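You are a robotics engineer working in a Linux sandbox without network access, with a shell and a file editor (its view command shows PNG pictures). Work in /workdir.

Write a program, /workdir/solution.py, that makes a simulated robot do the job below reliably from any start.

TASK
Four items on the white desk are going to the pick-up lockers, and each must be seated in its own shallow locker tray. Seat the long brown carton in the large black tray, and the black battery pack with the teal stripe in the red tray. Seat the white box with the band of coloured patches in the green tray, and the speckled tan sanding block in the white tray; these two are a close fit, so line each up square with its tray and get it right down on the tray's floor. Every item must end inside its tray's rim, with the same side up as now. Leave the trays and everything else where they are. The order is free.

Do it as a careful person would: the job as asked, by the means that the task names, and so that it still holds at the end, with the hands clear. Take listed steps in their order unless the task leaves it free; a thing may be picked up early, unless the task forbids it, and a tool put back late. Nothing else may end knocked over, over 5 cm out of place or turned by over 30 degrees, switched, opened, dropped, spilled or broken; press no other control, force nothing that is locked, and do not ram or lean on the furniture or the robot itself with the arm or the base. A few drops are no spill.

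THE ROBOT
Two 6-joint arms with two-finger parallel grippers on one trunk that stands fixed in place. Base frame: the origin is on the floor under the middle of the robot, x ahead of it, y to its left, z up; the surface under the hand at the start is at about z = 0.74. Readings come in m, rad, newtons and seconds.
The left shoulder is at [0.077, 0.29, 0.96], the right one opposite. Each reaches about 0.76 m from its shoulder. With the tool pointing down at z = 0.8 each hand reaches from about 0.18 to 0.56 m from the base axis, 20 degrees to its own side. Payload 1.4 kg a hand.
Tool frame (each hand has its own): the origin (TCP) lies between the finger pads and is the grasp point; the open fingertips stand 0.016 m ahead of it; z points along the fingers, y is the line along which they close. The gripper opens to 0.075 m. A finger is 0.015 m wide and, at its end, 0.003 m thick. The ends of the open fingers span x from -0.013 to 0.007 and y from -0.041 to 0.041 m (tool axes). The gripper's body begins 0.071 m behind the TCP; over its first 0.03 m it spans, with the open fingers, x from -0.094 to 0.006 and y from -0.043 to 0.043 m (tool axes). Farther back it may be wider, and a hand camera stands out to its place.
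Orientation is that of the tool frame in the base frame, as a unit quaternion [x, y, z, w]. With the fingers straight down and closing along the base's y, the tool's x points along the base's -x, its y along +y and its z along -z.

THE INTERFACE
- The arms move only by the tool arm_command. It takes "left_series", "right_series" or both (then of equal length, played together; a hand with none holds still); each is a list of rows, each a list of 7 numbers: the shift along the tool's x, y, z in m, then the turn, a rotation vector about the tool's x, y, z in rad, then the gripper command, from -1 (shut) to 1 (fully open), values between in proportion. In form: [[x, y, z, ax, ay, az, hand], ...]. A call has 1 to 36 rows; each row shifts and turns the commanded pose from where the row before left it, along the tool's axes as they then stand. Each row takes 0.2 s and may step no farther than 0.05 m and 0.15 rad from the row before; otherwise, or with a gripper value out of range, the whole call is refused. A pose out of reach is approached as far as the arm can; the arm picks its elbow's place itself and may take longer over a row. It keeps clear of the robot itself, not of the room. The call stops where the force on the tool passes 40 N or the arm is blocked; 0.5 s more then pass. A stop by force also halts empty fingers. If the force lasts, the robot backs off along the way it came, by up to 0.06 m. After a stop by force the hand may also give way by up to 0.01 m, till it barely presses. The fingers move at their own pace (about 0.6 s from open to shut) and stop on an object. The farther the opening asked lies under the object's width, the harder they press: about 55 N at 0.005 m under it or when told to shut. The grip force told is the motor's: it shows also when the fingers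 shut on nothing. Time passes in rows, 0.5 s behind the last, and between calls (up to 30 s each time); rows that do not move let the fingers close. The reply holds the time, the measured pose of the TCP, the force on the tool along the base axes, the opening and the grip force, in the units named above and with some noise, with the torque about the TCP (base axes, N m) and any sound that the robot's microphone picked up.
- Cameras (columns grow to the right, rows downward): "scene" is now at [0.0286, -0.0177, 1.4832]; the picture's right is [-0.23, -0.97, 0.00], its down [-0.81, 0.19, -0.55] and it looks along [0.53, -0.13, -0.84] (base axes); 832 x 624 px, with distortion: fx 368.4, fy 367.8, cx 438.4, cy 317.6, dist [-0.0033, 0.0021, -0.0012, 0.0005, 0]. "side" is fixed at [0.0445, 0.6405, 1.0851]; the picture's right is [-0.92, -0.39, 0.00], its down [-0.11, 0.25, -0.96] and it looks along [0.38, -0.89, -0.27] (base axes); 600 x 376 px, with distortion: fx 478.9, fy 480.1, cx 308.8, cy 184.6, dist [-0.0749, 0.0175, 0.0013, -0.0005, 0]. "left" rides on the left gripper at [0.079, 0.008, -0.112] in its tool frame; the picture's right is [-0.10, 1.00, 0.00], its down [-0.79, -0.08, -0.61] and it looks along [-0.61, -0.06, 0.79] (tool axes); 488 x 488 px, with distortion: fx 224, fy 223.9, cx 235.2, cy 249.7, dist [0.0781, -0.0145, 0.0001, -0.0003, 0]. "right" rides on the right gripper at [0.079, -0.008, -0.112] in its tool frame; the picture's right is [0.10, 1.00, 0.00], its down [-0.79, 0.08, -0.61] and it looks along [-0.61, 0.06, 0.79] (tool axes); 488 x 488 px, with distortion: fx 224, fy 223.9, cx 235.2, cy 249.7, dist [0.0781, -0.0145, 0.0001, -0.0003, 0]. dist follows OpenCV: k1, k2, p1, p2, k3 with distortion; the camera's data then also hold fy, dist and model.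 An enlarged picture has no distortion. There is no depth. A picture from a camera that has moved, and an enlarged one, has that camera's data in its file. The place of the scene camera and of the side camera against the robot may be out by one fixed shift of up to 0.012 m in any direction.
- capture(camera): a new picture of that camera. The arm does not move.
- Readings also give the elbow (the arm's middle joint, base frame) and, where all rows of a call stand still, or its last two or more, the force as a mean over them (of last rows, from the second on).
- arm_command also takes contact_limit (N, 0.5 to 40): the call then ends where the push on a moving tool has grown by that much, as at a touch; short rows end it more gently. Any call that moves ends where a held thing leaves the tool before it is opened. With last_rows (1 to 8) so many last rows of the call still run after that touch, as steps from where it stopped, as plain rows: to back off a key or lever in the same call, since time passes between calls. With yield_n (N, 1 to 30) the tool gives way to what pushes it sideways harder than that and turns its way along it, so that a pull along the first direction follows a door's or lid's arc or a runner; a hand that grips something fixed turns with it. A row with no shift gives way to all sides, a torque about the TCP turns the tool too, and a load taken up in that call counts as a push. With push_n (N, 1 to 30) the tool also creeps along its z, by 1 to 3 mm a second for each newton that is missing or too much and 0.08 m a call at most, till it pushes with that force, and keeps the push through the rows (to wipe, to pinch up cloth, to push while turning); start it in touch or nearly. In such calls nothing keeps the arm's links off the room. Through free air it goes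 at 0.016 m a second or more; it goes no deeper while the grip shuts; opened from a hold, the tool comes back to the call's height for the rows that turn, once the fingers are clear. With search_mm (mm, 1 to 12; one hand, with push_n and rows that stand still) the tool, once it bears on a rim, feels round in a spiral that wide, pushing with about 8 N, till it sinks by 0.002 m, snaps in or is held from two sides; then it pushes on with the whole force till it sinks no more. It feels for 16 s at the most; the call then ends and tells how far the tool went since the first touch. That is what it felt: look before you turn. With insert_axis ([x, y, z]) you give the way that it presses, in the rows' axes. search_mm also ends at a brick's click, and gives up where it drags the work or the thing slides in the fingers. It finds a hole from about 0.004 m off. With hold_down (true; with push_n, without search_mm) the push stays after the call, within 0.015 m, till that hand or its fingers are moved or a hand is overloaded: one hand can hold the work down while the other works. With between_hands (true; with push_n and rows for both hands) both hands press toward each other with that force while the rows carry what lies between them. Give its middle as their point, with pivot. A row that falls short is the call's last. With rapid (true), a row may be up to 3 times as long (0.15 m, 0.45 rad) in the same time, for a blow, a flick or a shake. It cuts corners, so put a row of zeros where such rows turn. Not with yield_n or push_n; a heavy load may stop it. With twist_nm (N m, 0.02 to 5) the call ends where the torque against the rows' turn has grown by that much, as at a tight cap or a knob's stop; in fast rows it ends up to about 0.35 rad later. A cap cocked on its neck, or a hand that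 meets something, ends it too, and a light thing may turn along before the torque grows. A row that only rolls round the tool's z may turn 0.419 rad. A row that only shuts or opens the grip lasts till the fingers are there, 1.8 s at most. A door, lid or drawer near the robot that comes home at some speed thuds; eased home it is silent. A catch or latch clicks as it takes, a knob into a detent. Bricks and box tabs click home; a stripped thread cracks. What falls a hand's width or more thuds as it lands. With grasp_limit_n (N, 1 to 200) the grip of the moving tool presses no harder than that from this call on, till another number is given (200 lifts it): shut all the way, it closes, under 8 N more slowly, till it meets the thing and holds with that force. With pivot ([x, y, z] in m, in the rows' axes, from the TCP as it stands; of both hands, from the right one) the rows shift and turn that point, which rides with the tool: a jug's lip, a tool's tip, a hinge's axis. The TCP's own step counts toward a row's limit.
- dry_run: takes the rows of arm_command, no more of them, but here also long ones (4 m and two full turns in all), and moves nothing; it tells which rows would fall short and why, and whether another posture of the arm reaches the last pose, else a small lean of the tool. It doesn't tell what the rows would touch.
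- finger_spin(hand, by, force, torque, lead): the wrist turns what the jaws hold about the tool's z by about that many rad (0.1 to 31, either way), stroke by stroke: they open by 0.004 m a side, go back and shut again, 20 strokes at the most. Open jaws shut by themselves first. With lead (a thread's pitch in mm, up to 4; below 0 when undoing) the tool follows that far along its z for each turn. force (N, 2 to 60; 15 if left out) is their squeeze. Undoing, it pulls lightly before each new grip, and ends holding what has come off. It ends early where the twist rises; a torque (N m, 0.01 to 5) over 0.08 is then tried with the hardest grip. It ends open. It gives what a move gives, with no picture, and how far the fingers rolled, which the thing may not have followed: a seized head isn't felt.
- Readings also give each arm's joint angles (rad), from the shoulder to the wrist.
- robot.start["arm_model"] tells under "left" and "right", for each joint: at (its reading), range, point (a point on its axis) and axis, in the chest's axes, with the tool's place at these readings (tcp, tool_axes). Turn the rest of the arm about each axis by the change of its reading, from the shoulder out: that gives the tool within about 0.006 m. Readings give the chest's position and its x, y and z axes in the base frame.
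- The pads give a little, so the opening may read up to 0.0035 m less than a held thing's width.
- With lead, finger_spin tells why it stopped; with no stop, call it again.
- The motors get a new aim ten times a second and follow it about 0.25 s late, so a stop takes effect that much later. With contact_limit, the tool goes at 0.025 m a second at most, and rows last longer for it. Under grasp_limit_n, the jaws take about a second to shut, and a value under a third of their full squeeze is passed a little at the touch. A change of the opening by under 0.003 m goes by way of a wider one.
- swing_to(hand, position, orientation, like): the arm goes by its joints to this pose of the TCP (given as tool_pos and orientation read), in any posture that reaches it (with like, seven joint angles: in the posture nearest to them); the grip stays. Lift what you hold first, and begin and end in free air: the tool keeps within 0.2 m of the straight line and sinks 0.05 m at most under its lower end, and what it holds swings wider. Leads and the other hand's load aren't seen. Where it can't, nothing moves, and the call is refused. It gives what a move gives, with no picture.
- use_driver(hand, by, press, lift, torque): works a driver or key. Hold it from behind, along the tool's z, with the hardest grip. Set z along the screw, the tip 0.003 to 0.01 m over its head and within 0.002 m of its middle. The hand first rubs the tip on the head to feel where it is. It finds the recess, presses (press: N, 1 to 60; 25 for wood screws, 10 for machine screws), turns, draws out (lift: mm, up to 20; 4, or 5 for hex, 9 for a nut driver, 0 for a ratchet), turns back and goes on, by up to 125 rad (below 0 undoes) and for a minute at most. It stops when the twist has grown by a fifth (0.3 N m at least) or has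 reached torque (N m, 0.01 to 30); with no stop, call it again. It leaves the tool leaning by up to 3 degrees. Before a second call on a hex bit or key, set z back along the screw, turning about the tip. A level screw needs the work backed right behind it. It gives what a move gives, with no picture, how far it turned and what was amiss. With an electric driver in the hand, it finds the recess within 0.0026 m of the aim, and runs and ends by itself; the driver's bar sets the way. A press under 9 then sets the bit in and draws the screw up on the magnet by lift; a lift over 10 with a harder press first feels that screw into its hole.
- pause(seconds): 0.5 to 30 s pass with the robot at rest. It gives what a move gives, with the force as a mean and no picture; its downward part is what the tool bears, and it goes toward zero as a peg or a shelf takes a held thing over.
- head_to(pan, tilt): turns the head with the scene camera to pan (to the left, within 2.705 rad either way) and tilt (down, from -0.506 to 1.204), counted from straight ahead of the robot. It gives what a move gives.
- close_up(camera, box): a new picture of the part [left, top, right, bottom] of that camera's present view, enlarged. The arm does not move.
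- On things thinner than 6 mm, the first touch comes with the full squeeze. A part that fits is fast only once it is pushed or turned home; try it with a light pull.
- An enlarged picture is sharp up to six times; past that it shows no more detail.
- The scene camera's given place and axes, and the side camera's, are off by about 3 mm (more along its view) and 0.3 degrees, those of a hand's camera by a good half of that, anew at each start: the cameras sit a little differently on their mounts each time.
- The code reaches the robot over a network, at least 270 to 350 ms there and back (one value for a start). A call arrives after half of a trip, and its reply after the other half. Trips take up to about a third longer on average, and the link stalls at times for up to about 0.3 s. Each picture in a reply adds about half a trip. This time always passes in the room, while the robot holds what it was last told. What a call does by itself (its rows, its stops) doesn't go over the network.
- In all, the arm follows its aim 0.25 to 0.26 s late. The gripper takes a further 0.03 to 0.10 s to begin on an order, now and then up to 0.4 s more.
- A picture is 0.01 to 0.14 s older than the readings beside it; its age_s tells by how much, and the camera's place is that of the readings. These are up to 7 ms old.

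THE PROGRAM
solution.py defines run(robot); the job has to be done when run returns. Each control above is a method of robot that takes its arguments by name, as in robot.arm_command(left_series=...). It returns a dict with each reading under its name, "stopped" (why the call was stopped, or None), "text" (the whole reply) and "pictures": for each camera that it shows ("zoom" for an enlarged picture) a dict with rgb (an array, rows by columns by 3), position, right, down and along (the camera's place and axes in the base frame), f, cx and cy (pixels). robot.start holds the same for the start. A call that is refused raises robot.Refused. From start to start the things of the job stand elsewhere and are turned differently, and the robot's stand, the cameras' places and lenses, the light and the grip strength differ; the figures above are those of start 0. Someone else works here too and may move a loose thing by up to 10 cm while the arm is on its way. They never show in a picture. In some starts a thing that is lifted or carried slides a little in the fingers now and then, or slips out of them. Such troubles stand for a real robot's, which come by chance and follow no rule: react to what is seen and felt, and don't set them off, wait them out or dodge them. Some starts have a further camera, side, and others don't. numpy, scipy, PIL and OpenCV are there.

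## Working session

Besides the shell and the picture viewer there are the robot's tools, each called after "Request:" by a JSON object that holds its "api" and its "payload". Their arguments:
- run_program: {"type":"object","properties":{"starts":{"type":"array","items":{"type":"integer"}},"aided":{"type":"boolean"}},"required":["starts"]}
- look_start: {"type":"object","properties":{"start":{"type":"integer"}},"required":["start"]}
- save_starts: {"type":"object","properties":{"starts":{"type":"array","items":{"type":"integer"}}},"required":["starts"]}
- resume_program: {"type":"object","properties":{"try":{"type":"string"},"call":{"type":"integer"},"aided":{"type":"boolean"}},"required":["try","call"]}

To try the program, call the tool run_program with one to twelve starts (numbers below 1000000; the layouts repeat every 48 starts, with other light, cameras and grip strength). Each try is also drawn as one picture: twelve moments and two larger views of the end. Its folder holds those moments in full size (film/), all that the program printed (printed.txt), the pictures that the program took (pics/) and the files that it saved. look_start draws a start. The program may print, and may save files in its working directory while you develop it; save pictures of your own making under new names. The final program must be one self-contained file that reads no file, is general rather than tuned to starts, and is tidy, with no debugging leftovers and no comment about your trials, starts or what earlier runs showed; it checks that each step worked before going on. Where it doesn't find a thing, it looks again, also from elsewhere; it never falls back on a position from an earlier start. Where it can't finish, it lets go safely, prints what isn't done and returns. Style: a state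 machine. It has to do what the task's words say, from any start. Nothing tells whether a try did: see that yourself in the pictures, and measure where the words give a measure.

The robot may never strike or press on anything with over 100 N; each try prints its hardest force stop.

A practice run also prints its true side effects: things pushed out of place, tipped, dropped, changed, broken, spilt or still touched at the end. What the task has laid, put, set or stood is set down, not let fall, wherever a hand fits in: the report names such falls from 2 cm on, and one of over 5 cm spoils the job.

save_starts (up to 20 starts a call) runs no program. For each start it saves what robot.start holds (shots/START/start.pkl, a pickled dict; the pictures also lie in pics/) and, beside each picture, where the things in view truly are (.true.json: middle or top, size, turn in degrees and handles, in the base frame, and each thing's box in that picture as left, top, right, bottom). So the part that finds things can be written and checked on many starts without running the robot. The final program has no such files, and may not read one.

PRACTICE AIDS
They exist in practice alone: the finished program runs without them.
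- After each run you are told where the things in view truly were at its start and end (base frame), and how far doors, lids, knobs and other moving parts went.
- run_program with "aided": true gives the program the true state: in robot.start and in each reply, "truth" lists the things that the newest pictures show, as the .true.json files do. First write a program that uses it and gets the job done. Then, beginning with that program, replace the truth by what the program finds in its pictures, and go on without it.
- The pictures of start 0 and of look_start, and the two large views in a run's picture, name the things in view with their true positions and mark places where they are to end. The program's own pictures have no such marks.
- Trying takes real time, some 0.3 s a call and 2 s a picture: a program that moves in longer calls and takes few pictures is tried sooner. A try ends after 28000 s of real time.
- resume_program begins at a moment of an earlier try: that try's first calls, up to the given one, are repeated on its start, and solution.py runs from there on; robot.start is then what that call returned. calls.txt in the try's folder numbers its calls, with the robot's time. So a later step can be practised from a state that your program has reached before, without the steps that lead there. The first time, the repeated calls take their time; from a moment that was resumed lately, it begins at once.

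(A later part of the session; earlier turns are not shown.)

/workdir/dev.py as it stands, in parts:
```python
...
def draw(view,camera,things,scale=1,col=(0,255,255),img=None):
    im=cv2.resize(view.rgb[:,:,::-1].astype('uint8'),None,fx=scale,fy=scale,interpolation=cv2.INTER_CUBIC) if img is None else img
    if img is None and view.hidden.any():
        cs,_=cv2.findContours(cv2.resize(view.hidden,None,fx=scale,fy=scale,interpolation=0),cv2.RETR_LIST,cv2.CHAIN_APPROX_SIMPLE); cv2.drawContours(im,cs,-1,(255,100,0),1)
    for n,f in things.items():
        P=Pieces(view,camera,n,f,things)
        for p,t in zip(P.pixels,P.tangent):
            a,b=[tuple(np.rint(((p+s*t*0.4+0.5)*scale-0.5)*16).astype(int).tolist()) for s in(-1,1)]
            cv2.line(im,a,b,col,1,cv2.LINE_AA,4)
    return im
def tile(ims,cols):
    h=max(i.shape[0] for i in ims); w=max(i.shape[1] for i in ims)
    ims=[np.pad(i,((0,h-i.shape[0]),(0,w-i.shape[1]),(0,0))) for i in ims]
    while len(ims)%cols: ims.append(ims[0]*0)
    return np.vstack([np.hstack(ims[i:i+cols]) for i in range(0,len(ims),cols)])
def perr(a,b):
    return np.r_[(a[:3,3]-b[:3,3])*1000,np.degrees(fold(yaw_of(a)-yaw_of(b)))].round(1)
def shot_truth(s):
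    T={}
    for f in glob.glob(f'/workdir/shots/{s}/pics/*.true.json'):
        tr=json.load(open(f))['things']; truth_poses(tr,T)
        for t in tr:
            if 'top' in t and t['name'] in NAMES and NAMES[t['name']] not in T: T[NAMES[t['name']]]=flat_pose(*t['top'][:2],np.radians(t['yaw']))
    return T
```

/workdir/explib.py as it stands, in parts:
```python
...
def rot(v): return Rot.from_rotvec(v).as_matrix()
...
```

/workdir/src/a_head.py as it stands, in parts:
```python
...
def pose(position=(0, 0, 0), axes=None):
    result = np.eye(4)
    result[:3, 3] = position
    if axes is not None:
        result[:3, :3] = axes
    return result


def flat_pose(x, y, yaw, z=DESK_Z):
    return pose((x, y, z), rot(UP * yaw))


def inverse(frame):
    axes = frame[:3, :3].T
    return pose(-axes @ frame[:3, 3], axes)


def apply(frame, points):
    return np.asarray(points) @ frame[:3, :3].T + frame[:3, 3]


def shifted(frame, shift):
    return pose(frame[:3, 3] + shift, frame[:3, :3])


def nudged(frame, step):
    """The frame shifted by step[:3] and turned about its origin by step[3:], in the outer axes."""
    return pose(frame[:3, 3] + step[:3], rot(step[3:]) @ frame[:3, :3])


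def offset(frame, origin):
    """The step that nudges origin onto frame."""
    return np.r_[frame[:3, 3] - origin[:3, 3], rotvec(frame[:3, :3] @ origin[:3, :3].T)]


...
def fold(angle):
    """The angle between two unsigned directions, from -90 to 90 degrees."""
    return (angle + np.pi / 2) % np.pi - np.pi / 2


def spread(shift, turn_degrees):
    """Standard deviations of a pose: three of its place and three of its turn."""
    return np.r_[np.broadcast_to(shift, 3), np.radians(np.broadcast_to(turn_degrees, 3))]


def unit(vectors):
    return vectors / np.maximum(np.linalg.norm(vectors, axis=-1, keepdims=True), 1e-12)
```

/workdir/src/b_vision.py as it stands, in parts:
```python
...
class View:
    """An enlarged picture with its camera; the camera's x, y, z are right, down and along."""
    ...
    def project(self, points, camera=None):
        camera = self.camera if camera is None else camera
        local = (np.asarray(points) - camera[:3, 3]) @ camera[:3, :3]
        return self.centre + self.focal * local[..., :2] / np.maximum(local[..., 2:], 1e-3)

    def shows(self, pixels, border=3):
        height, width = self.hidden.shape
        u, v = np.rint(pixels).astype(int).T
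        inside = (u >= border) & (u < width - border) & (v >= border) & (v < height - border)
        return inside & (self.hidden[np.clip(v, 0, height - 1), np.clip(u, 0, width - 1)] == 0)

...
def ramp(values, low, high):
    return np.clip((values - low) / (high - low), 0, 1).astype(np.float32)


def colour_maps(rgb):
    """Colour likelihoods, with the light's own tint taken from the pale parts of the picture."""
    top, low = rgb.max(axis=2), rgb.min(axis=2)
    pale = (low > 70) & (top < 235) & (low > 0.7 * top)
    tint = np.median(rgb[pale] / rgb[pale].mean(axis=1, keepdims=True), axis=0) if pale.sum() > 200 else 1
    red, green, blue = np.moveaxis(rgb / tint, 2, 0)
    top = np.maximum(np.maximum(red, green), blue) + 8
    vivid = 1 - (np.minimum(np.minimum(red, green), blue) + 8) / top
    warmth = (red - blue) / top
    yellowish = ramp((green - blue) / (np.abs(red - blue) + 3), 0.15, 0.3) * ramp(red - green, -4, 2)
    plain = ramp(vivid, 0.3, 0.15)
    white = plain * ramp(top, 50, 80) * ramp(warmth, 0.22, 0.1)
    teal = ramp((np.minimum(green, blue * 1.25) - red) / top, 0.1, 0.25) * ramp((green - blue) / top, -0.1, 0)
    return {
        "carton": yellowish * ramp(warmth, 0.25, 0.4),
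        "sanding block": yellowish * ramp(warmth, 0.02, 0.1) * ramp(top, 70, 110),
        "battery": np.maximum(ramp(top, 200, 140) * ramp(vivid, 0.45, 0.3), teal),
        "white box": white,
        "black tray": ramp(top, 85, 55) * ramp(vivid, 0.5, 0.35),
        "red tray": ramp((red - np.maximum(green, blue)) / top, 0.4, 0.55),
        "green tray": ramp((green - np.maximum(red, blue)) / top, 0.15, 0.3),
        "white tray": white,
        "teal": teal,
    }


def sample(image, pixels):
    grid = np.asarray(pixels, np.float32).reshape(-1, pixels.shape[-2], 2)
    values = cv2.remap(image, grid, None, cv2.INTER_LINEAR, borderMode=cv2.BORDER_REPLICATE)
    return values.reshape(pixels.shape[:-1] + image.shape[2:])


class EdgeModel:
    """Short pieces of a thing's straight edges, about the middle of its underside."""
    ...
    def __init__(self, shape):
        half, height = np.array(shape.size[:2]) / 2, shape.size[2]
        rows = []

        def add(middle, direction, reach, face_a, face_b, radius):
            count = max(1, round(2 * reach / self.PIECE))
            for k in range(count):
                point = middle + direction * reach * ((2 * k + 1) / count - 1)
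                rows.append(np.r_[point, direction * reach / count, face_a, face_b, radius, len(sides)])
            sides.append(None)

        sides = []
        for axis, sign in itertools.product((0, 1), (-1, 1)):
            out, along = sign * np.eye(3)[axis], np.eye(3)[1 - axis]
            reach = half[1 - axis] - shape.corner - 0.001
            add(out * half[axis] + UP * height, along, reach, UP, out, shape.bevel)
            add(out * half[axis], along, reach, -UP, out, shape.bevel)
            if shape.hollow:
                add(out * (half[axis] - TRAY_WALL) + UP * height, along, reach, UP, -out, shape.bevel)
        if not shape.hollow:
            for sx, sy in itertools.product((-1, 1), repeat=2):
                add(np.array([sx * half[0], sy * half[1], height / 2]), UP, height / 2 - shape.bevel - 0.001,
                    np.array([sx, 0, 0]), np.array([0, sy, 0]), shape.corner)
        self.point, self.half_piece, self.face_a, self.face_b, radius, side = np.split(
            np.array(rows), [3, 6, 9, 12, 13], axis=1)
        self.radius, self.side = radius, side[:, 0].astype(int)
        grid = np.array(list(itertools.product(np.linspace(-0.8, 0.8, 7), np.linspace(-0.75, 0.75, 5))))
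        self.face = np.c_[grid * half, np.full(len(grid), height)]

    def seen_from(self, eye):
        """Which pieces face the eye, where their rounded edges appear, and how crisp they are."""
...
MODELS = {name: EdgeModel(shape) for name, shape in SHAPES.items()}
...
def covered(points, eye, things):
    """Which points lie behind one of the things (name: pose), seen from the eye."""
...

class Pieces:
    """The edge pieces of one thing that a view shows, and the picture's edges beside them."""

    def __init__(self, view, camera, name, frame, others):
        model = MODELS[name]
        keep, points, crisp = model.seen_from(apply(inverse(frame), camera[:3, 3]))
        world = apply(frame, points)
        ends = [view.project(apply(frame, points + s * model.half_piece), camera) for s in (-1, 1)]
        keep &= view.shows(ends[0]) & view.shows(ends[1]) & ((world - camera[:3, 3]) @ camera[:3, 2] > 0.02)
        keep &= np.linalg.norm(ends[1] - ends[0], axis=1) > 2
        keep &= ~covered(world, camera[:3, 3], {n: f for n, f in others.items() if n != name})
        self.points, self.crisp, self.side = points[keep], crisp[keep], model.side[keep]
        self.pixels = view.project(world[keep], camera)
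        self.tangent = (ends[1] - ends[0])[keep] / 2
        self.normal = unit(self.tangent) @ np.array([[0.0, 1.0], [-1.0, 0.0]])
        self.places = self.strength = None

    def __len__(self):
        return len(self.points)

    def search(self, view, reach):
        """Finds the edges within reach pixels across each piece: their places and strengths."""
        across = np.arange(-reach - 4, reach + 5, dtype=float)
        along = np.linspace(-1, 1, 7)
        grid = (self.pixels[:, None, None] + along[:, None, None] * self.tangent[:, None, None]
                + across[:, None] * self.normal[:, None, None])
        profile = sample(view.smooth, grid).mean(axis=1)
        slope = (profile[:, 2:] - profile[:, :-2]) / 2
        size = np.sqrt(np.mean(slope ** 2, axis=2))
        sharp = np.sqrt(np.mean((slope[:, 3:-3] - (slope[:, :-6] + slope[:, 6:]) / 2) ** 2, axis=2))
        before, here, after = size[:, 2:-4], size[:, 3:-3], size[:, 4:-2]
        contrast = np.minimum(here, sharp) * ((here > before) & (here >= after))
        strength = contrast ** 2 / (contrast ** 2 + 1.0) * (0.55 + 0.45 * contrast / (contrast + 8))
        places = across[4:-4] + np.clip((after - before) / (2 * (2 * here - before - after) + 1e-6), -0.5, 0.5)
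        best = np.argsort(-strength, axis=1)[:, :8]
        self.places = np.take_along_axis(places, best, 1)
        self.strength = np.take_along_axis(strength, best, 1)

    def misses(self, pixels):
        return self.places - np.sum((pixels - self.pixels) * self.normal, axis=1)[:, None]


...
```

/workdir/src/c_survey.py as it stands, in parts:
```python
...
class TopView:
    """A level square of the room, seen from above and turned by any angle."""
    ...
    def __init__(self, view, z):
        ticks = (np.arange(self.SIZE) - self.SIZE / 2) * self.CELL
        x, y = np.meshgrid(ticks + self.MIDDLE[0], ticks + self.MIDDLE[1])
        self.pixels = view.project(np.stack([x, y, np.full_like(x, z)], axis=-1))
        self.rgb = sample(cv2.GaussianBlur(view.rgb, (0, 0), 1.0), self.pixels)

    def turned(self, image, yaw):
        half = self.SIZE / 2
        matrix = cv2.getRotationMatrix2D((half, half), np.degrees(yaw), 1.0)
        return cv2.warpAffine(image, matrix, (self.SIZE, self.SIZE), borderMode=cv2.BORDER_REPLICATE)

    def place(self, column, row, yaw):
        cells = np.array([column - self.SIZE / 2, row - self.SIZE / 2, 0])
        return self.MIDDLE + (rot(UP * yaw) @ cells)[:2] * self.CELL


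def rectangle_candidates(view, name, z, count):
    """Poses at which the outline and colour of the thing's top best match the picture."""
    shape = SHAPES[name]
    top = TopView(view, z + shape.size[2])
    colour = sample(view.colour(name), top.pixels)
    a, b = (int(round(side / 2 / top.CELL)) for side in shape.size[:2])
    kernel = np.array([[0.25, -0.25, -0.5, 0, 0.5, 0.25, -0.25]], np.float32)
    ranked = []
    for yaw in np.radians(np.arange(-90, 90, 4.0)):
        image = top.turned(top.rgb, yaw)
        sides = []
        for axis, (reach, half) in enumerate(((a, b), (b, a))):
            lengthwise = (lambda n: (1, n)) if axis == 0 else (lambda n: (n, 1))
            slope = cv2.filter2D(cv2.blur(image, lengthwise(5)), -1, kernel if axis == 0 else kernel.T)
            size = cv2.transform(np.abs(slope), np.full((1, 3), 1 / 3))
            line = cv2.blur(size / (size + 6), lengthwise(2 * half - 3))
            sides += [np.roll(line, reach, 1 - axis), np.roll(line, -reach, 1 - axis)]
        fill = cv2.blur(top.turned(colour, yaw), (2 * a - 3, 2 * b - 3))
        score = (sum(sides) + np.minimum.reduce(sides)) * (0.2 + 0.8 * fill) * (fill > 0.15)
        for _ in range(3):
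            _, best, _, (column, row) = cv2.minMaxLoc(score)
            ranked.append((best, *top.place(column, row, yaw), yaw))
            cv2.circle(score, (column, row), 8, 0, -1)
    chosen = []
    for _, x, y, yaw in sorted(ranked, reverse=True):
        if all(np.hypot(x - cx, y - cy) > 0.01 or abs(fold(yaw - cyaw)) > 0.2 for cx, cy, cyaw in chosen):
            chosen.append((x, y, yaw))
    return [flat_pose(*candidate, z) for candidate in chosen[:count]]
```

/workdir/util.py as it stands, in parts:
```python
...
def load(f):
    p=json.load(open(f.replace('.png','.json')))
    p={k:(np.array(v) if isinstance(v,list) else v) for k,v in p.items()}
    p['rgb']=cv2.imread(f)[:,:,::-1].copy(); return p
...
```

View /workdir/v/a.png

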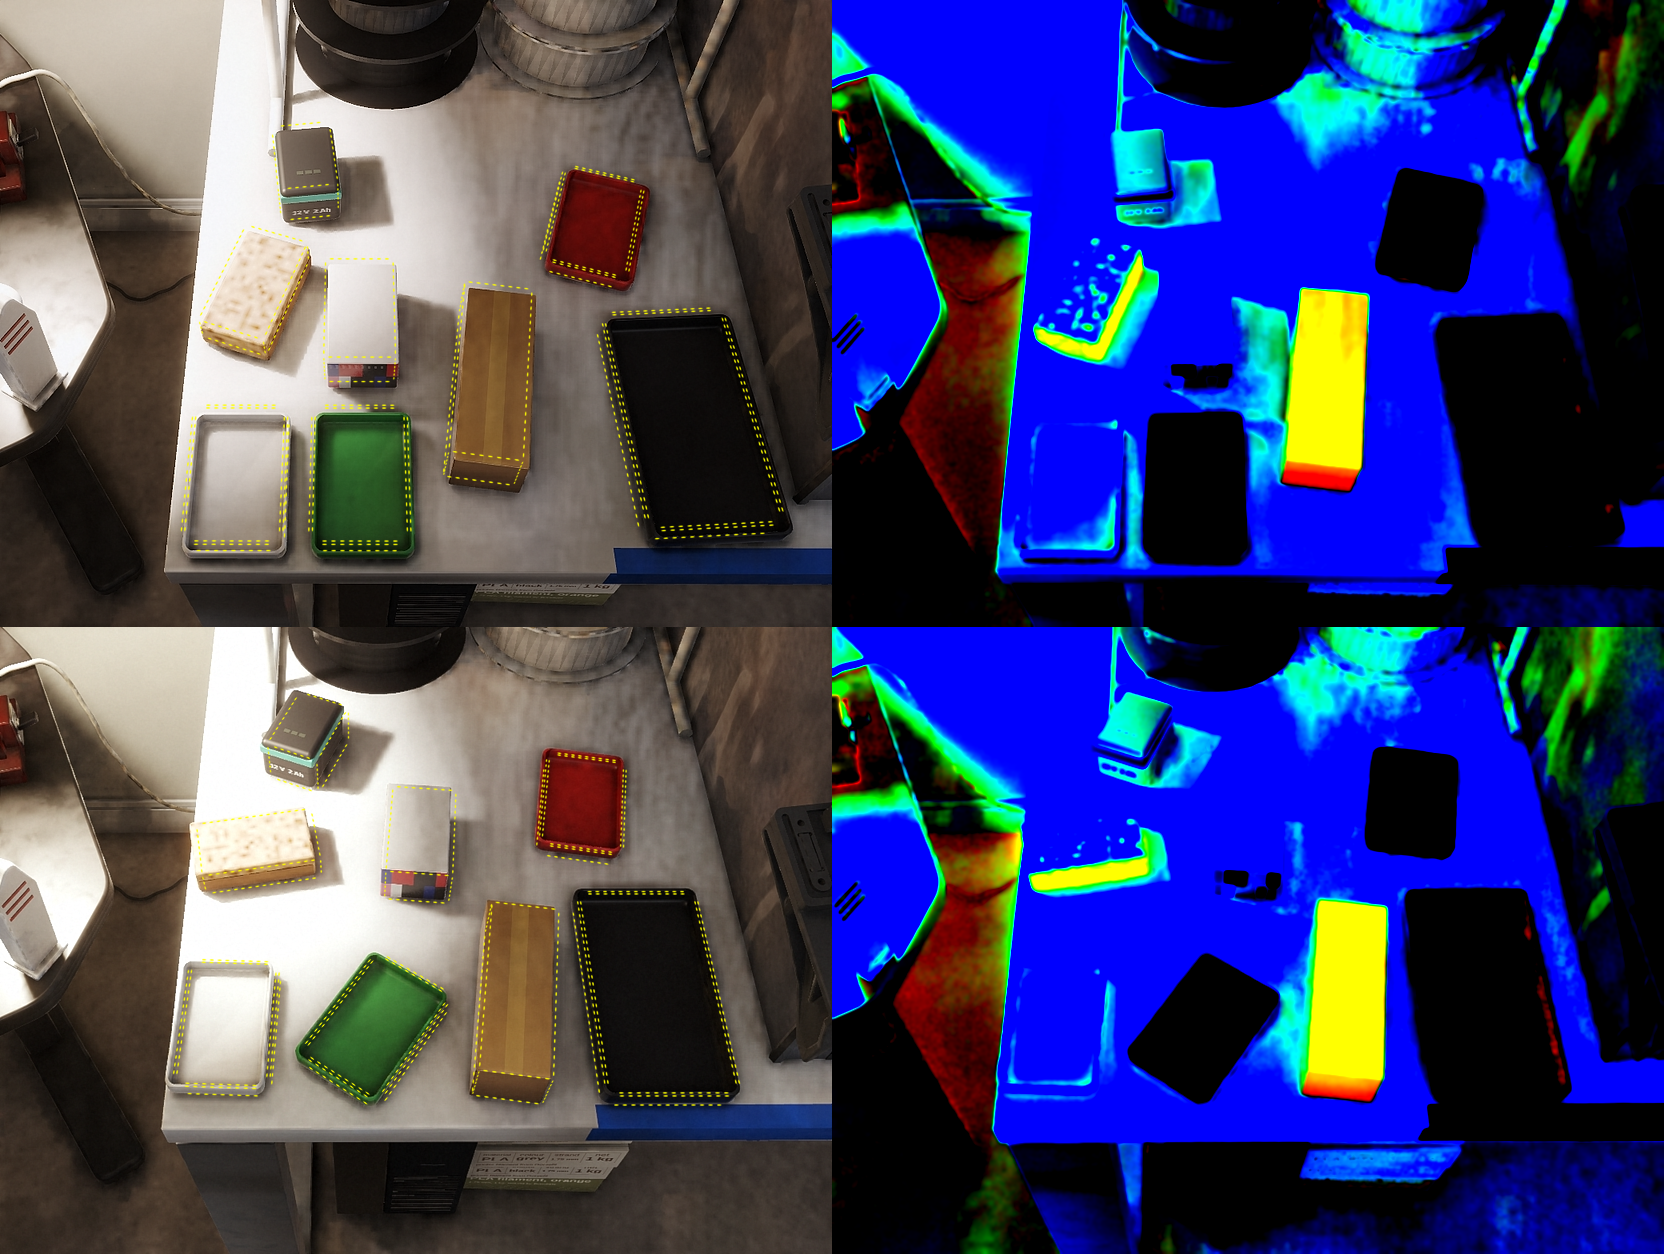

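```bash
cd /workdir; python3 - <<'E'
s=open('src/b_vision.py').read()
a=s.index('def colour_maps'); b=s.index('def sample(')
s=s[:a]+'''def colour_maps(rgb):
    """Colour likelihoods.  The light's tint is taken, for each brightness, from the pale pixels."""
    top = rgb.max(axis=2)
    pale = rgb.min(axis=2) > 0.72 * top
    levels, tints = [], []
    for level in range(60, 256, 15):
        band = rgb[::2, ::2][(pale & (np.abs(top - level) < 12))[::2, ::2]]
        if len(band) > 150:
            levels.append(level)
            tints.append(np.median(band / band.max(axis=1, keepdims=True), axis=0))
    if levels:
        rgb = rgb / np.dstack([np.interp(top, levels, channel) for channel in np.transpose(tints)])
    red, green, blue = np.moveaxis(rgb.astype(np.float32), 2, 0)
    top = rgb.max(axis=2) + 8
    vivid = 1 - (rgb.min(axis=2) + 8) / top
    warmth = (red - blue) / top
    yellowish = ramp((green - blue) / (np.abs(red - blue) + 3), 0.15, 0.3) * ramp(red - green, -4, 2)
    white = ramp(vivid, 0.3, 0.15) * ramp(top, 50, 80) * ramp(red - blue, 30, 15)
    teal = ramp((np.minimum(green, blue * 1.25) - red) / top, 0.1, 0.25) * ramp((green - blue) / top, -0.1, 0)
    return {
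        "carton": yellowish * ramp(warmth, 0.25, 0.4),
        "sanding block": yellowish * ramp(red - blue, 5, 14) * ramp(top, 90, 140),
        "battery": np.maximum(ramp(top, 200, 140) * ramp(vivid, 0.45, 0.3), teal),
        "white box": white,
        "black tray": ramp(top, 85, 55) * ramp(vivid, 0.5, 0.35),
        "red tray": ramp((red - np.maximum(green, blue)) / top, 0.4, 0.55),
        "green tray": ramp((green - np.maximum(red, blue)) / top, 0.15, 0.3),
        "white tray": white,
        "teal": teal,
    }


'''+s[b:]
a=s.index('class Pieces:')
s=s[:a]+'''class Pieces:
    """The edge pieces of some things (name: pose) that a view shows, and the picture's edges beside them."""

    def __init__(self, view, camera, things, occluders):
        parts = []
        everything = {**occluders, **things}
        for index, (name, frame) in enumerate(things.items()):
            model = MODELS[name]
            keep, points, crisp = model.seen_from(apply(inverse(frame), camera[:3, 3]))
            world = apply(frame, points)
            first, last = (view.project(apply(frame, points + s * model.half_piece), camera) for s in (-1, 1))
            keep &= view.shows(first) & view.shows(last) & (np.linalg.norm(last - first, axis=1) > 2)
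            keep &= (world - camera[:3, 3]) @ camera[:3, 2] > 0.02
            if keep.any():
                keep &= ~covered(world, camera[:3, 3], {n: f for n, f in everything.items() if n != name})
            parts.append([part[keep] for part in (np.full(len(keep), index), points, world, crisp,
                                                  model.side, (last - first) / 2)])
        self.owner, self.points, self.world, self.crisp, self.side, self.tangent = map(np.concatenate, zip(*parts))
        self.pixels = view.project(self.world, camera)
        self.normal = unit(self.tangent) @ np.array([[0.0, 1.0], [-1.0, 0.0]])
        self.view = view
        self.places = self.strength = None

    def __len__(self):
        return len(self.points)

    def search(self, reach):
        """Finds the edges within reach pixels across each piece: their places and strengths."""
        across = np.arange(-reach - 4, reach + 5, dtype=float)
        along = np.linspace(-1, 1, 7)
        grid = (self.pixels[:, None, None] + along[:, None, None] * self.tangent[:, None, None]
                + across[:, None] * self.normal[:, None, None])
        profile = sample(self.view.smooth, grid).mean(axis=1)
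        slope = (profile[:, 2:] - profile[:, :-2]) / 2
        size = np.sqrt(np.mean(slope ** 2, axis=2))
        sharp = np.sqrt(np.mean((slope[:, 3:-3] - (slope[:, :-6] + slope[:, 6:]) / 2) ** 2, axis=2))
        before, here, after = size[:, 2:-4], size[:, 3:-3], size[:, 4:-2]
        contrast = np.minimum(here, sharp) * ((here > before) & (here >= after))
        strength = contrast ** 2 / (contrast ** 2 + 1.0) * (0.55 + 0.45 * contrast / (contrast + 8))
        places = across[4:-4] + np.clip((after - before) / (2 * (2 * here - before - after) + 1e-6), -0.5, 0.5)
        best = np.argsort(-strength, axis=1)[:, :10]
        self.places = np.take_along_axis(places, best, 1)
        self.strength = np.take_along_axis(strength, best, 1)

    def slopes(self, world, camera, origin):
        """Pixels that each piece moves across itself for a nudge of its thing about the origin."""
        local = apply(inverse(camera), world)
        depth = local[:, 2:]
        slope = np.c_[self.normal, -np.sum(self.normal * local[:, :2] / depth, axis=1)]
        slope = slope * self.view.focal / depth @ camera[:3, :3].T
        return np.c_[slope, np.cross(world - origin, slope)]


@dataclass
class Guess:
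    """A pose to be refined, with the pose expected beforehand and its spread."""
    pose: np.ndarray
    spread: np.ndarray
    prior: np.ndarray = None

    def __post_init__(self):
        if self.prior is None:
            self.prior = self.pose


FIXED = spread(1e-6, 1e-4)


def best_step(pieces, slopes, deviation):
    """An annealed random search for the nudge that puts the most pieces on strong edges."""
    random = np.random.default_rng(0)
    typical = np.sqrt(np.mean((slopes * deviation) ** 2) * 6)
    reach = int(np.clip(3 * typical, 6, 50))
    pieces.search(reach)
    ticks = np.arange(-reach - 2, reach + 2.25, 0.5)
    steps = random.normal(size=(2500, 6)) * deviation
    steps[0] = 0
    rows = np.arange(len(pieces))
    for width in np.geomspace(max(1.5, typical / 4), 1.1, 5):
        nearness = np.exp(-0.5 * ((ticks[:, None] - pieces.places[:, None]) / width) ** 2)
        table = ((pieces.strength[:, None] ** 2 * nearness).max(axis=2) * pieces.crisp[:, None]).astype(np.float32)
        table[:, [0, -1]] = 0
        columns = np.clip((steps @ slopes.T - ticks[0]) * 2 + 0.5, 0, len(ticks) - 1).astype(int)
        score = table[rows, columns].mean(axis=1) - 0.002 * np.sum((steps / deviation) ** 2, axis=1)
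        parents = steps[np.argsort(-score)[:50]]
        firmness = slopes.T @ slopes / len(pieces) / (0.5 * width) ** 2 + np.diag(4 / deviation ** 2)
        scatter = np.linalg.inv(np.linalg.cholesky(firmness))
        steps = np.vstack([parents, np.repeat(parents, 24, axis=0) + random.normal(size=(1200, 6)) @ scatter])
    return parents[0]


def seek_thing(view, camera, name, frame, deviation, occluders):
    pieces = Pieces(view, camera, {name: frame}, occluders)
    if len(pieces) < 6:
        return frame
    return nudged(frame, best_step(pieces, pieces.slopes(pieces.world, camera, frame[:3, 3]), deviation))


def seek_camera(view, camera, deviation, things, occluders):
    pieces = Pieces(view, camera, things, occluders)
    if len(pieces) < 6:
        return camera
    return nudged(camera, best_step(pieces, -pieces.slopes(pieces.world, camera, camera[:3, 3]), deviation))


def fit_edges(view, camera, guesses, occluders, widths=(1.6, 1.0)):
    """Refines the guesses for the camera and the things together, in place, until the things' edges
    lie on those of the picture.  widths: the blur (pixels) allowed in each round."""
    unknowns = [camera] + list(guesses.values())
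    stiffness = np.concatenate([1 / guess.spread ** 2 for guess in unknowns])
    for width in widths:
        pieces = Pieces(view, camera.pose, {name: guess.pose for name, guess in guesses.items()}, occluders)
        if not len(pieces):
            return
        pieces.search(int(2.5 * width + 2))
        for _ in range(4):
            frames = np.array([guess.pose for guess in unknowns[1:]])[pieces.owner]
            world = np.einsum("nij,nj->ni", frames[:, :3, :3], pieces.points) + frames[:, :3, 3]
            moved = np.sum((view.project(world, camera.pose) - pieces.pixels) * pieces.normal, axis=1)
            misses = pieces.places - moved[:, None]
            odds = pieces.strength ** 2 * np.exp(-0.5 * (misses / width) ** 2)
            total = odds.sum(axis=1) + 1e-12
            weight = pieces.crisp * total / (total + 0.08) / (width ** 2 + 0.5)
            rows = np.zeros((len(pieces), len(unknowns), 6))
            rows[:, 0] = -pieces.slopes(world, camera.pose, camera.pose[:3, 3])
            rows[np.arange(len(pieces)), pieces.owner + 1] = pieces.slopes(world, camera.pose, frames[:, :3, 3])
            rows = rows.reshape(len(pieces), -1)
            pull = stiffness * np.concatenate([offset(guess.prior, guess.pose) for guess in unknowns])
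            pull += rows.T @ (weight * (odds * misses).sum(axis=1) / total)
            steps = np.linalg.solve(np.diag(stiffness) + rows.T @ (rows * weight[:, None]), pull)
            for guess, step in zip(unknowns, steps.reshape(-1, 6)):
                guess.pose = nudged(guess.pose, step)


@dataclass
class Match:
    """How well a thing fits a picture: the shares of its edges and of its colour that are found,
    and how many of its edge pieces are in sight."""
    edges: float
    colour: float
    count: float

    @property
    def score(self):
        return self.edges * min(1.0, 0.4 + self.colour)


def match(view, camera, name, frame, occluders):
    pieces = Pieces(view, camera, {name: frame}, occluders)
    if len(pieces) < 4:
        return Match(0.0, 0.0, 0.0)
    pieces.search(4)
    found = (pieces.strength * np.exp(-0.5 * (pieces.places / 1.3) ** 2)).max(axis=1)
    world = apply(frame, MODELS[name].face)
    pixels = view.project(world, camera)
    free = view.shows(pixels) & ~covered(world, camera[:3, 3], {n: f for n, f in occluders.items() if n != name})
    colour = sample(view.colour(name), pixels[free]).mean() if free.sum() > 4 else 1.0
    return Match(float(np.average(found, weights=pieces.crisp)), float(colour), float(pieces.crisp.sum()))

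'''
s=s.replace("np.full(len(grid), height)]","np.full(len(grid), TRAY_FLOOR if shape.hollow else height)]")
open('src/b_vision.py','w').write(s)

s=open('src/c_survey.py').read()
a=s.index('def rectangle_candidates')
s=s[:a]+'''def find_desk_corner(view):
    """The desk's near left corner: a pale top with a dark floor in front of it and beside it."""
    top = TopView(view, DESK_Z)
    light = np.log(cv2.blur(top.rgb.mean(axis=2), (3, 3)) + 15)
    front = np.clip(np.roll(light, -3, 1) - np.roll(light, 3, 1), -0.6, 0.6)
    left = np.clip(np.roll(light, 3, 0) - np.roll(light, -3, 0), -0.6, 0.6)
    front = cv2.blur(front, (1, 130), anchor=(0, 129))
    left = cv2.blur(left, (110, 1), anchor=(0, 0))
    _, best, _, (column, row) = cv2.minMaxLoc(cv2.GaussianBlur(np.minimum(front, left) + front + left, (0, 0), 2))
    return top.place(column, row, 0.0) if best > 0.6 else None


class OutlineFinder:
    """Searches the whole desk for the outline and colour of a thing that stands flat on it."""
    YAWS = np.radians(np.arange(-90, 90, 4.0))
    KERNEL = np.array([[0.25, -0.25, -0.5, 0, 0.5, 0.25, -0.25]], np.float32)

    def __init__(self, view, allowed):
        self.view, self.allowed = view, allowed
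        self.levels = {}

    def level(self, z):
        """The top view at this height and, for each yaw, its edges across x and across y."""
        if z not in self.levels:
            top, edges = TopView(self.view, z), []
            for yaw in self.YAWS:
                image = top.turned(top.rgb, yaw)
                slopes = (cv2.filter2D(cv2.blur(image, (1, 7)), -1, self.KERNEL),
                          cv2.filter2D(cv2.blur(image, (7, 1)), -1, self.KERNEL.T))
                sizes = [cv2.transform(np.abs(slope), np.full((1, 3), 1 / 3)) for slope in slopes]
                edges.append([(255 * size / (size + 4)).astype(np.uint8) for size in sizes])
            self.levels[z] = top, edges
        return self.levels[z]

    def candidates(self, name, count, taken):
        size = SHAPES[name].size
        (foot, foot_edges), (top, top_edges) = self.level(DESK_Z), self.level(DESK_Z + size[2])
        colour = sample(self.view.colour(name) * (taken == 0), top.pixels)
        allowed = self.allowed(top.points).astype(np.float32)
        halves = [int(round(side / 2 / top.CELL)) for side in size[:2]]
        cells = np.arange(top.SIZE) - top.SIZE / 2
        ranked = []
        for yaw, upper, lower in zip(self.YAWS, top_edges, foot_edges):
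            eye = rot(-UP * yaw)[:2, :2] @ (self.view.camera[:2, 3] - top.MIDDLE) / top.CELL
            total, length = 0, 0
            for axis in (0, 1):
                span = 2 * halves[1 - axis] - 7
                lines = [cv2.blur(edges[axis].astype(np.float32), (1, span) if axis == 0 else (span, 1))
                         for edges in (upper, lower)]
                for sign in (-1, 1):
                    faces_eye = np.expand_dims(sign * (eye[axis] - cells) > halves[axis] + 40, axis)
                    upper_line, lower_line = (np.roll(line, -sign * halves[axis], 1 - axis) for line in lines)
                    total = total + upper_line + lower_line * faces_eye
                    length = length + faces_eye.astype(np.float32) + 1
            fill = cv2.blur(top.turned(colour, yaw), (2 * halves[0] - 3, 2 * halves[1] - 3))
            score = total / length * np.minimum(1, 1.3 * fill) * top.turned(allowed, yaw)
            for _ in range(3):
                _, best, _, (column, row) = cv2.minMaxLoc(score)
                ranked.append((best, *top.place(column, row, yaw), yaw))
                cv2.circle(score, (column, row), 8, 0, -1)
        chosen = []
        for _, x, y, yaw in sorted(ranked, reverse=True):
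            if all(np.hypot(x - cx, y - cy) > 0.008 or abs(fold(yaw - cyaw)) > 0.2 for cx, cy, cyaw in chosen):
                chosen.append((x, y, yaw))
        return [flat_pose(*candidate) for candidate in chosen[:count]]


def corners_of(name, frame):
    length, width, height = SHAPES[name].size
    return apply(frame, np.array(list(itertools.product((-0.5, 0.5), (-0.5, 0.5), (0, 1)))) * (length, width, height))


def fill_hull(mask, pixels):
    cv2.fillConvexPoly(mask, cv2.convexHull(np.rint(np.clip(pixels, -5000, 5000)).astype(np.int32)), 1)


def level_spread(shift, turn_degrees):
    return spread((shift, shift, 1e-6), (1e-4, 1e-4, turn_degrees))


def settle_on_edges(view, camera, name, frame, deviation, occluders):
    """The best pose of one thing near the given one, and how well it fits."""
    guess = Guess(seek_thing(view, camera, name, frame, deviation, occluders), 2 * deviation, frame)
    fit_edges(view, Guess(camera, FIXED), {name: guess}, occluders)
    return guess.pose, match(view, camera, name, guess.pose, occluders)

'''
s=s.replace('''        self.pixels = view.project(np.stack([x, y, np.full_like(x, z)], axis=-1))
''','''        self.points = np.stack([x, y, np.full_like(x, z)], axis=-1)
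        self.pixels = view.project(self.points)
''')
open('src/c_survey.py','w').write(s)
s=open('dev.py').read().replace("Pieces(view,camera,n,f,things)","Pieces(view,camera,{n:f},things)")
open('dev.py','w').write(s)
E
cat > t1.py <<'E'
from dev import *
for s in (0,3,5,7,10,13):
    L=pickle.load(open(f'runs/004_start{s}/log.pkl','rb')); T=shot_truth(s)
    v=View(L[1]['pic']); t0=time.time(); c=find_desk_corner(v); print('start',s,c)
    F=OutlineFinder(v,lambda p:(p[...,0]>c[0])&(p[...,0]<c[0]+0.48)&(p[...,1]<c[1])&(p[...,1]>c[1]-0.5))
    taken=np.zeros_like(v.hidden); found={}
    for n in ('green tray','red tray','black tray','carton','battery','sanding block','white tray','white box'):
        out=[]
        for k in F.candidates(n,5,taken):
            p,m=settle_on_edges(v,v.camera,n,k,level_spread(.004,2),found)
            out.append((m,perr(p,T[n]) if n in T else np.zeros(4),p))
        b=max(out,key=lambda o:o[0].score); found[n]=b[2]; fill_hull(taken,v.project(corners_of(n,b[2])))
        print('  ',n.ljust(14),b[1],' | '.join(f"{m.edges:.2f} {m.colour:.2f} {'*' if np.abs(e-b[1]).max()<1 else ' '}" for m,e,p in out))
    print(time.time()-t0)
E
python3 t1.py
```

```text
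start 0 [0.236 0.15 ]
   green tray     [-6.9 -2.4  0.   0. ] 0.59 1.00 * | 0.57 1.00 * | 0.49 0.86   | 0.39 1.00   | 0.36 0.80  
   red tray       [-4.3 -4.4  0.   0. ] 0.64 1.00 * | 0.64 1.00 * | 0.55 1.00   | 0.56 1.00   | 0.50 1.00  
   black tray     [-17.9  -6.5  -0.   -0.4] 0.44 1.00   | 0.34 0.86   | 0.44 1.00 * | 0.32 0.91   | 0.44 1.00  
   carton         [-7.  -3.3  0.   0.2] 0.77 1.00 * | 0.64 1.00 * | 0.52 1.00   | 0.77 1.00 * | 0.37 0.97  
   battery        [-5.3 -2.5 -0.  -0. ] 0.77 1.00 * | 0.77 1.00 * | 0.78 1.00 * | 0.51 0.58   | 0.39 0.97  
   sanding block  [-5.9 -2.5 -0.   0.1] 0.64 1.00 * | 0.43 1.00   | 0.46 0.86   | 0.32 0.94   | 0.38 0.91  
   white tray     [-7.1 -1.5 -0.   0.3] 0.64 1.00 * | 0.63 1.00 * | 0.51 0.99   | 0.62 1.00 * | 0.41 1.00  
   white box      [-6.2 -2.6 -0.   0.2] 0.75 1.00 * | 0.34 0.92   | 0.47 0.90   | 0.31 0.97   | 0.34 1.00  
3.372617483139038
start 3 [ 0.31  -0.224]
   green tray     [ 414.5 -628.8   -0.   -18.6] 0.12 0.00   | 0.15 0.00   | 0.20 0.00   | 0.25 0.00   | 0.23 1.00 *
   red tray       [ 119.2 -535.2    0.   -60.4] 0.12 0.00   | 0.14 0.00   | 0.21 0.00   | 0.26 1.00 * | 0.21 1.00  
   black tray     [ -22.2 -193.    -0.   -88.9] 0.16 0.57   | 0.32 0.59 * | 0.27 1.00   | 0.26 0.79   | 0.25 0.57  
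   carton         [ 150.8 -458.7   -0.    59. ] 0.35 1.00 * | 0.28 1.00   | 0.23 0.00   | 0.15 0.00   | 0.25 0.00  
   battery        [ 201.1 -281.6    0.   -89.2] 0.43 1.00   | 0.41 1.00   | 0.41 0.99   | 0.41 1.00   | 0.46 1.00 *
   sanding block  [ 195.1 -557.5   -0.    66.8] 0.14 0.10   | 0.16 0.16   | 0.20 0.16   | 0.24 0.18 * | 0.11 0.09  
   white tray     [ -14.6 -471.5   -0.   -85.2] 0.30 0.86 * | 0.18 0.72   | 0.17 0.87   | 0.19 0.77   | 0.14 0.80  
   white box      [ 144.4 -550.2   -0.   -11.2] 0.25 0.87 * | 0.23 0.87   | 0.14 0.85   | 0.23 1.00   | 0.20 0.69  
2.863072395324707
start 5 [0.332 0.15 ]
   green tray     [-5.8 -0.7 -0.  -0.1] 0.57 1.00 * | 0.44 0.86   | 0.57 1.00 * | 0.54 1.00   | 0.38 1.00  
   red tray       [-6.5 -1.9 -0.   0.2] 0.55 1.00 * | 0.54 1.00 * | 0.46 1.00   | 0.43 0.99   | 0.46 0.86  
   black tray     [-6.2 -0.4 -0.  -0.9] 0.46 1.00 * | 0.40 1.00   | 0.31 0.82   | 0.29 0.80   | 0.29 0.80  
   carton         [-6.4 -0.3 -0.  -0.5] 0.70 1.00 * | 0.54 1.00   | 0.70 1.00 * | 0.49 0.83   | 0.32 0.79  
   battery        [-8.8 -2.1 -0.   3.8] 0.59 1.00   | 0.61 1.00 * | 0.57 1.00   | 0.47 0.75   | 0.42 0.86  
   sanding block  [-8.3 -2.3 -0.   0.1] 0.61 1.00 * | 0.46 0.78   | 0.36 0.97   | 0.39 0.78   | 0.32 0.90  
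   white tray     [-5.6 -1.  -0.  -0.3] 0.70 1.00 * | 0.70 1.00 * | 0.66 1.00 * | 0.40 1.00   | 0.33 1.00  
   white box      [-6.9 -1.4 -0.   0.8] 0.70 1.00 * | 0.34 1.00   | 0.71 1.00 * | 0.70 1.00 * | 0.48 0.83  
3.0507843494415283
start 7 [0.304 0.154]
   green tray     [14.5  1.8 -0.  -0.3] 0.63 1.00 * | 0.62 1.00 * | 0.63 1.00 * | 0.49 0.86   | 0.62 1.00 *
   red tray       [16.7 -0.4  0.   0.7] 0.51 1.00 * | 0.52 1.00 * | 0.41 0.86   | 0.52 1.00   | 0.43 1.00  
   black tray     [15.7 -2.1 -0.  -0.8] 0.49 1.00 * | 0.43 1.00   | 0.32 0.72   | 0.27 0.73   | 0.26 0.70  
   carton         [14.   0.5  0.  -0.1] 0.75 1.00 * | 0.43 1.00   | 0.38 0.60   | 0.74 1.00 * | 0.43 0.71  
   battery        [16.6 -0.6 -0.  -0.3] 0.65 1.00 * | 0.65 1.00 * | 0.61 1.00   | 0.39 1.00   | 0.34 1.00  
   sanding block  [16.6  2.1 -0.   0.3] 0.70 1.00 * | 0.55 1.00   | 0.70 1.00 * | 0.42 0.94   | 0.53 1.00  
   white tray     [13.8  2.  -0.  -0.5] 0.64 0.99 * | 0.65 0.99 * | 0.65 0.99 * | 0.37 0.99   | 0.39 0.99  
   white box      [15.1  0.8 -0.  -0.7] 0.67 1.00 * | 0.36 0.77   | 0.50 0.97   | 0.32 0.77   | 0.29 1.00  
3.096649646759033
start 10 [0.292 0.158]
   green tray     [ 2.   3.9  0.  -0.3] 0.58 1.00 * | 0.59 1.00 * | 0.58 1.00 * | 0.54 1.00   | 0.25 0.94  
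   red tray       [6.6 2.1 0.  0.4] 0.57 1.00 * | 0.56 1.00 * | 0.54 1.00   | 0.49 0.89   | 0.56 1.00  
   black tray     [-8.2 -0.4 -0.  -0.1] 0.50 1.00   | 0.50 1.00 * | 0.42 0.86   | 0.25 0.79   | 0.40 0.74  
   carton         [0.5 3.2 0.  0.6] 0.73 1.00 * | 0.56 1.00   | 0.50 0.86   | 0.73 1.00 * | 0.40 1.00  
   battery        [ 5.   6.  -0.   0.4] 0.70 0.97 * | 0.70 0.97 * | 0.70 0.97 * | 0.34 0.90   | 0.38 0.70  
   sanding block  [1.7 6.8 0.  1.2] 0.69 0.98 * | 0.50 0.98   | 0.69 0.98 * | 0.40 0.99   | 0.44 0.97  
   white tray     [-0.4  6.6  0.  -0.1] 0.63 1.00 * | 0.63 1.00 * | 0.64 1.00 * | 0.48 1.00   | 0.44 1.00  
   white box      [3.3 4.1 0.  0.2] 0.71 1.00 * | 0.38 1.00   | 0.23 0.85   | 0.28 1.00   | 0.70 1.00 *
3.22528338432312
start 13 [0.244 0.194]
   green tray     [-0.  -5.2 -0.  -0.3] 0.57 1.00 * | 0.54 1.00 * | 0.59 1.00 * | 0.49 0.86   | 0.44 1.00  
   red tray       [-0.  -5.6 -0.  -0.7] 0.54 1.00 * | 0.55 1.00 * | 0.55 1.00 * | 0.54 1.00 * | 0.51 1.00  
   black tray     [ 0.1 -7.1  0.  -0.2] 0.45 1.00 * | 0.46 1.00 * | 0.32 1.00   | 0.18 0.77   | 0.25 0.97  
   carton         [-0.7 -5.5 -0.  -0.4] 0.73 1.00 * | 0.34 0.91   | 0.37 0.95   | 0.72 1.00 * | 0.56 1.00  
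   battery        [-2.3 -6.3 -0.   2.9] 0.59 1.00   | 0.47 0.55   | 0.60 1.00 * | 0.57 1.00   | 0.36 0.60  
   sanding block  [-2.  -6.5 -0.   0.2] 0.69 1.00 * | 0.68 1.00 * | 0.39 0.97   | 0.29 0.98   | 0.50 1.00  
   white tray     [-0.2 -6.1 -0.   0.2] 0.57 1.00 * | 0.57 1.00 * | 0.34 0.98   | 0.40 1.00   | 0.35 0.96  
   white box      [-0.9 -6.  -0.  -0.4] 0.31 0.99   | 0.61 1.00 * | 0.35 0.98   | 0.26 0.80   | 0.61 1.00 *
3.2533206939697266
```

```bash
cd /workdir; cat > t2.py <<'E'
from dev import *
ims=[]
def crop(v,n,p,T,k=3,g=1.0):
    px=v.project(corners_of(n,p)); a=np.maximum(px.min(0)-10,0).astype(int); b=(px.max(0)+10).astype(int)
    v2=cv2.resize((255*(v.rgb[:,:,::-1]/255)**g).astype('uint8'),None,fx=k,fy=k,interpolation=cv2.INTER_CUBIC)
    im=draw(v,v.camera,{n:p},k,img=v2)
    return im[a[1]*k:b[1]*k,a[0]*k:b[0]*k]
for s,d in ((10,(.002,.003,0)),):
    L=pickle.load(open(f'runs/004_start{s}/log.pkl','rb'))
    v=View(L[1]['pic']); T=shot_truth(s)
    ims.append(crop(v,'black tray',shifted(T['black tray'],d),T,3,.55))
    for n in ('green tray','white tray'):
        p,m=settle_on_edges(v,v.camera,n,shifted(T[n],d),level_spread(.003,1),{})
        ims.append(crop(v,n,p,T,4))
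cv2.imwrite('v/a.png',tile(ims,3))
E
python3 t2.py
```

```text
(no output)
```

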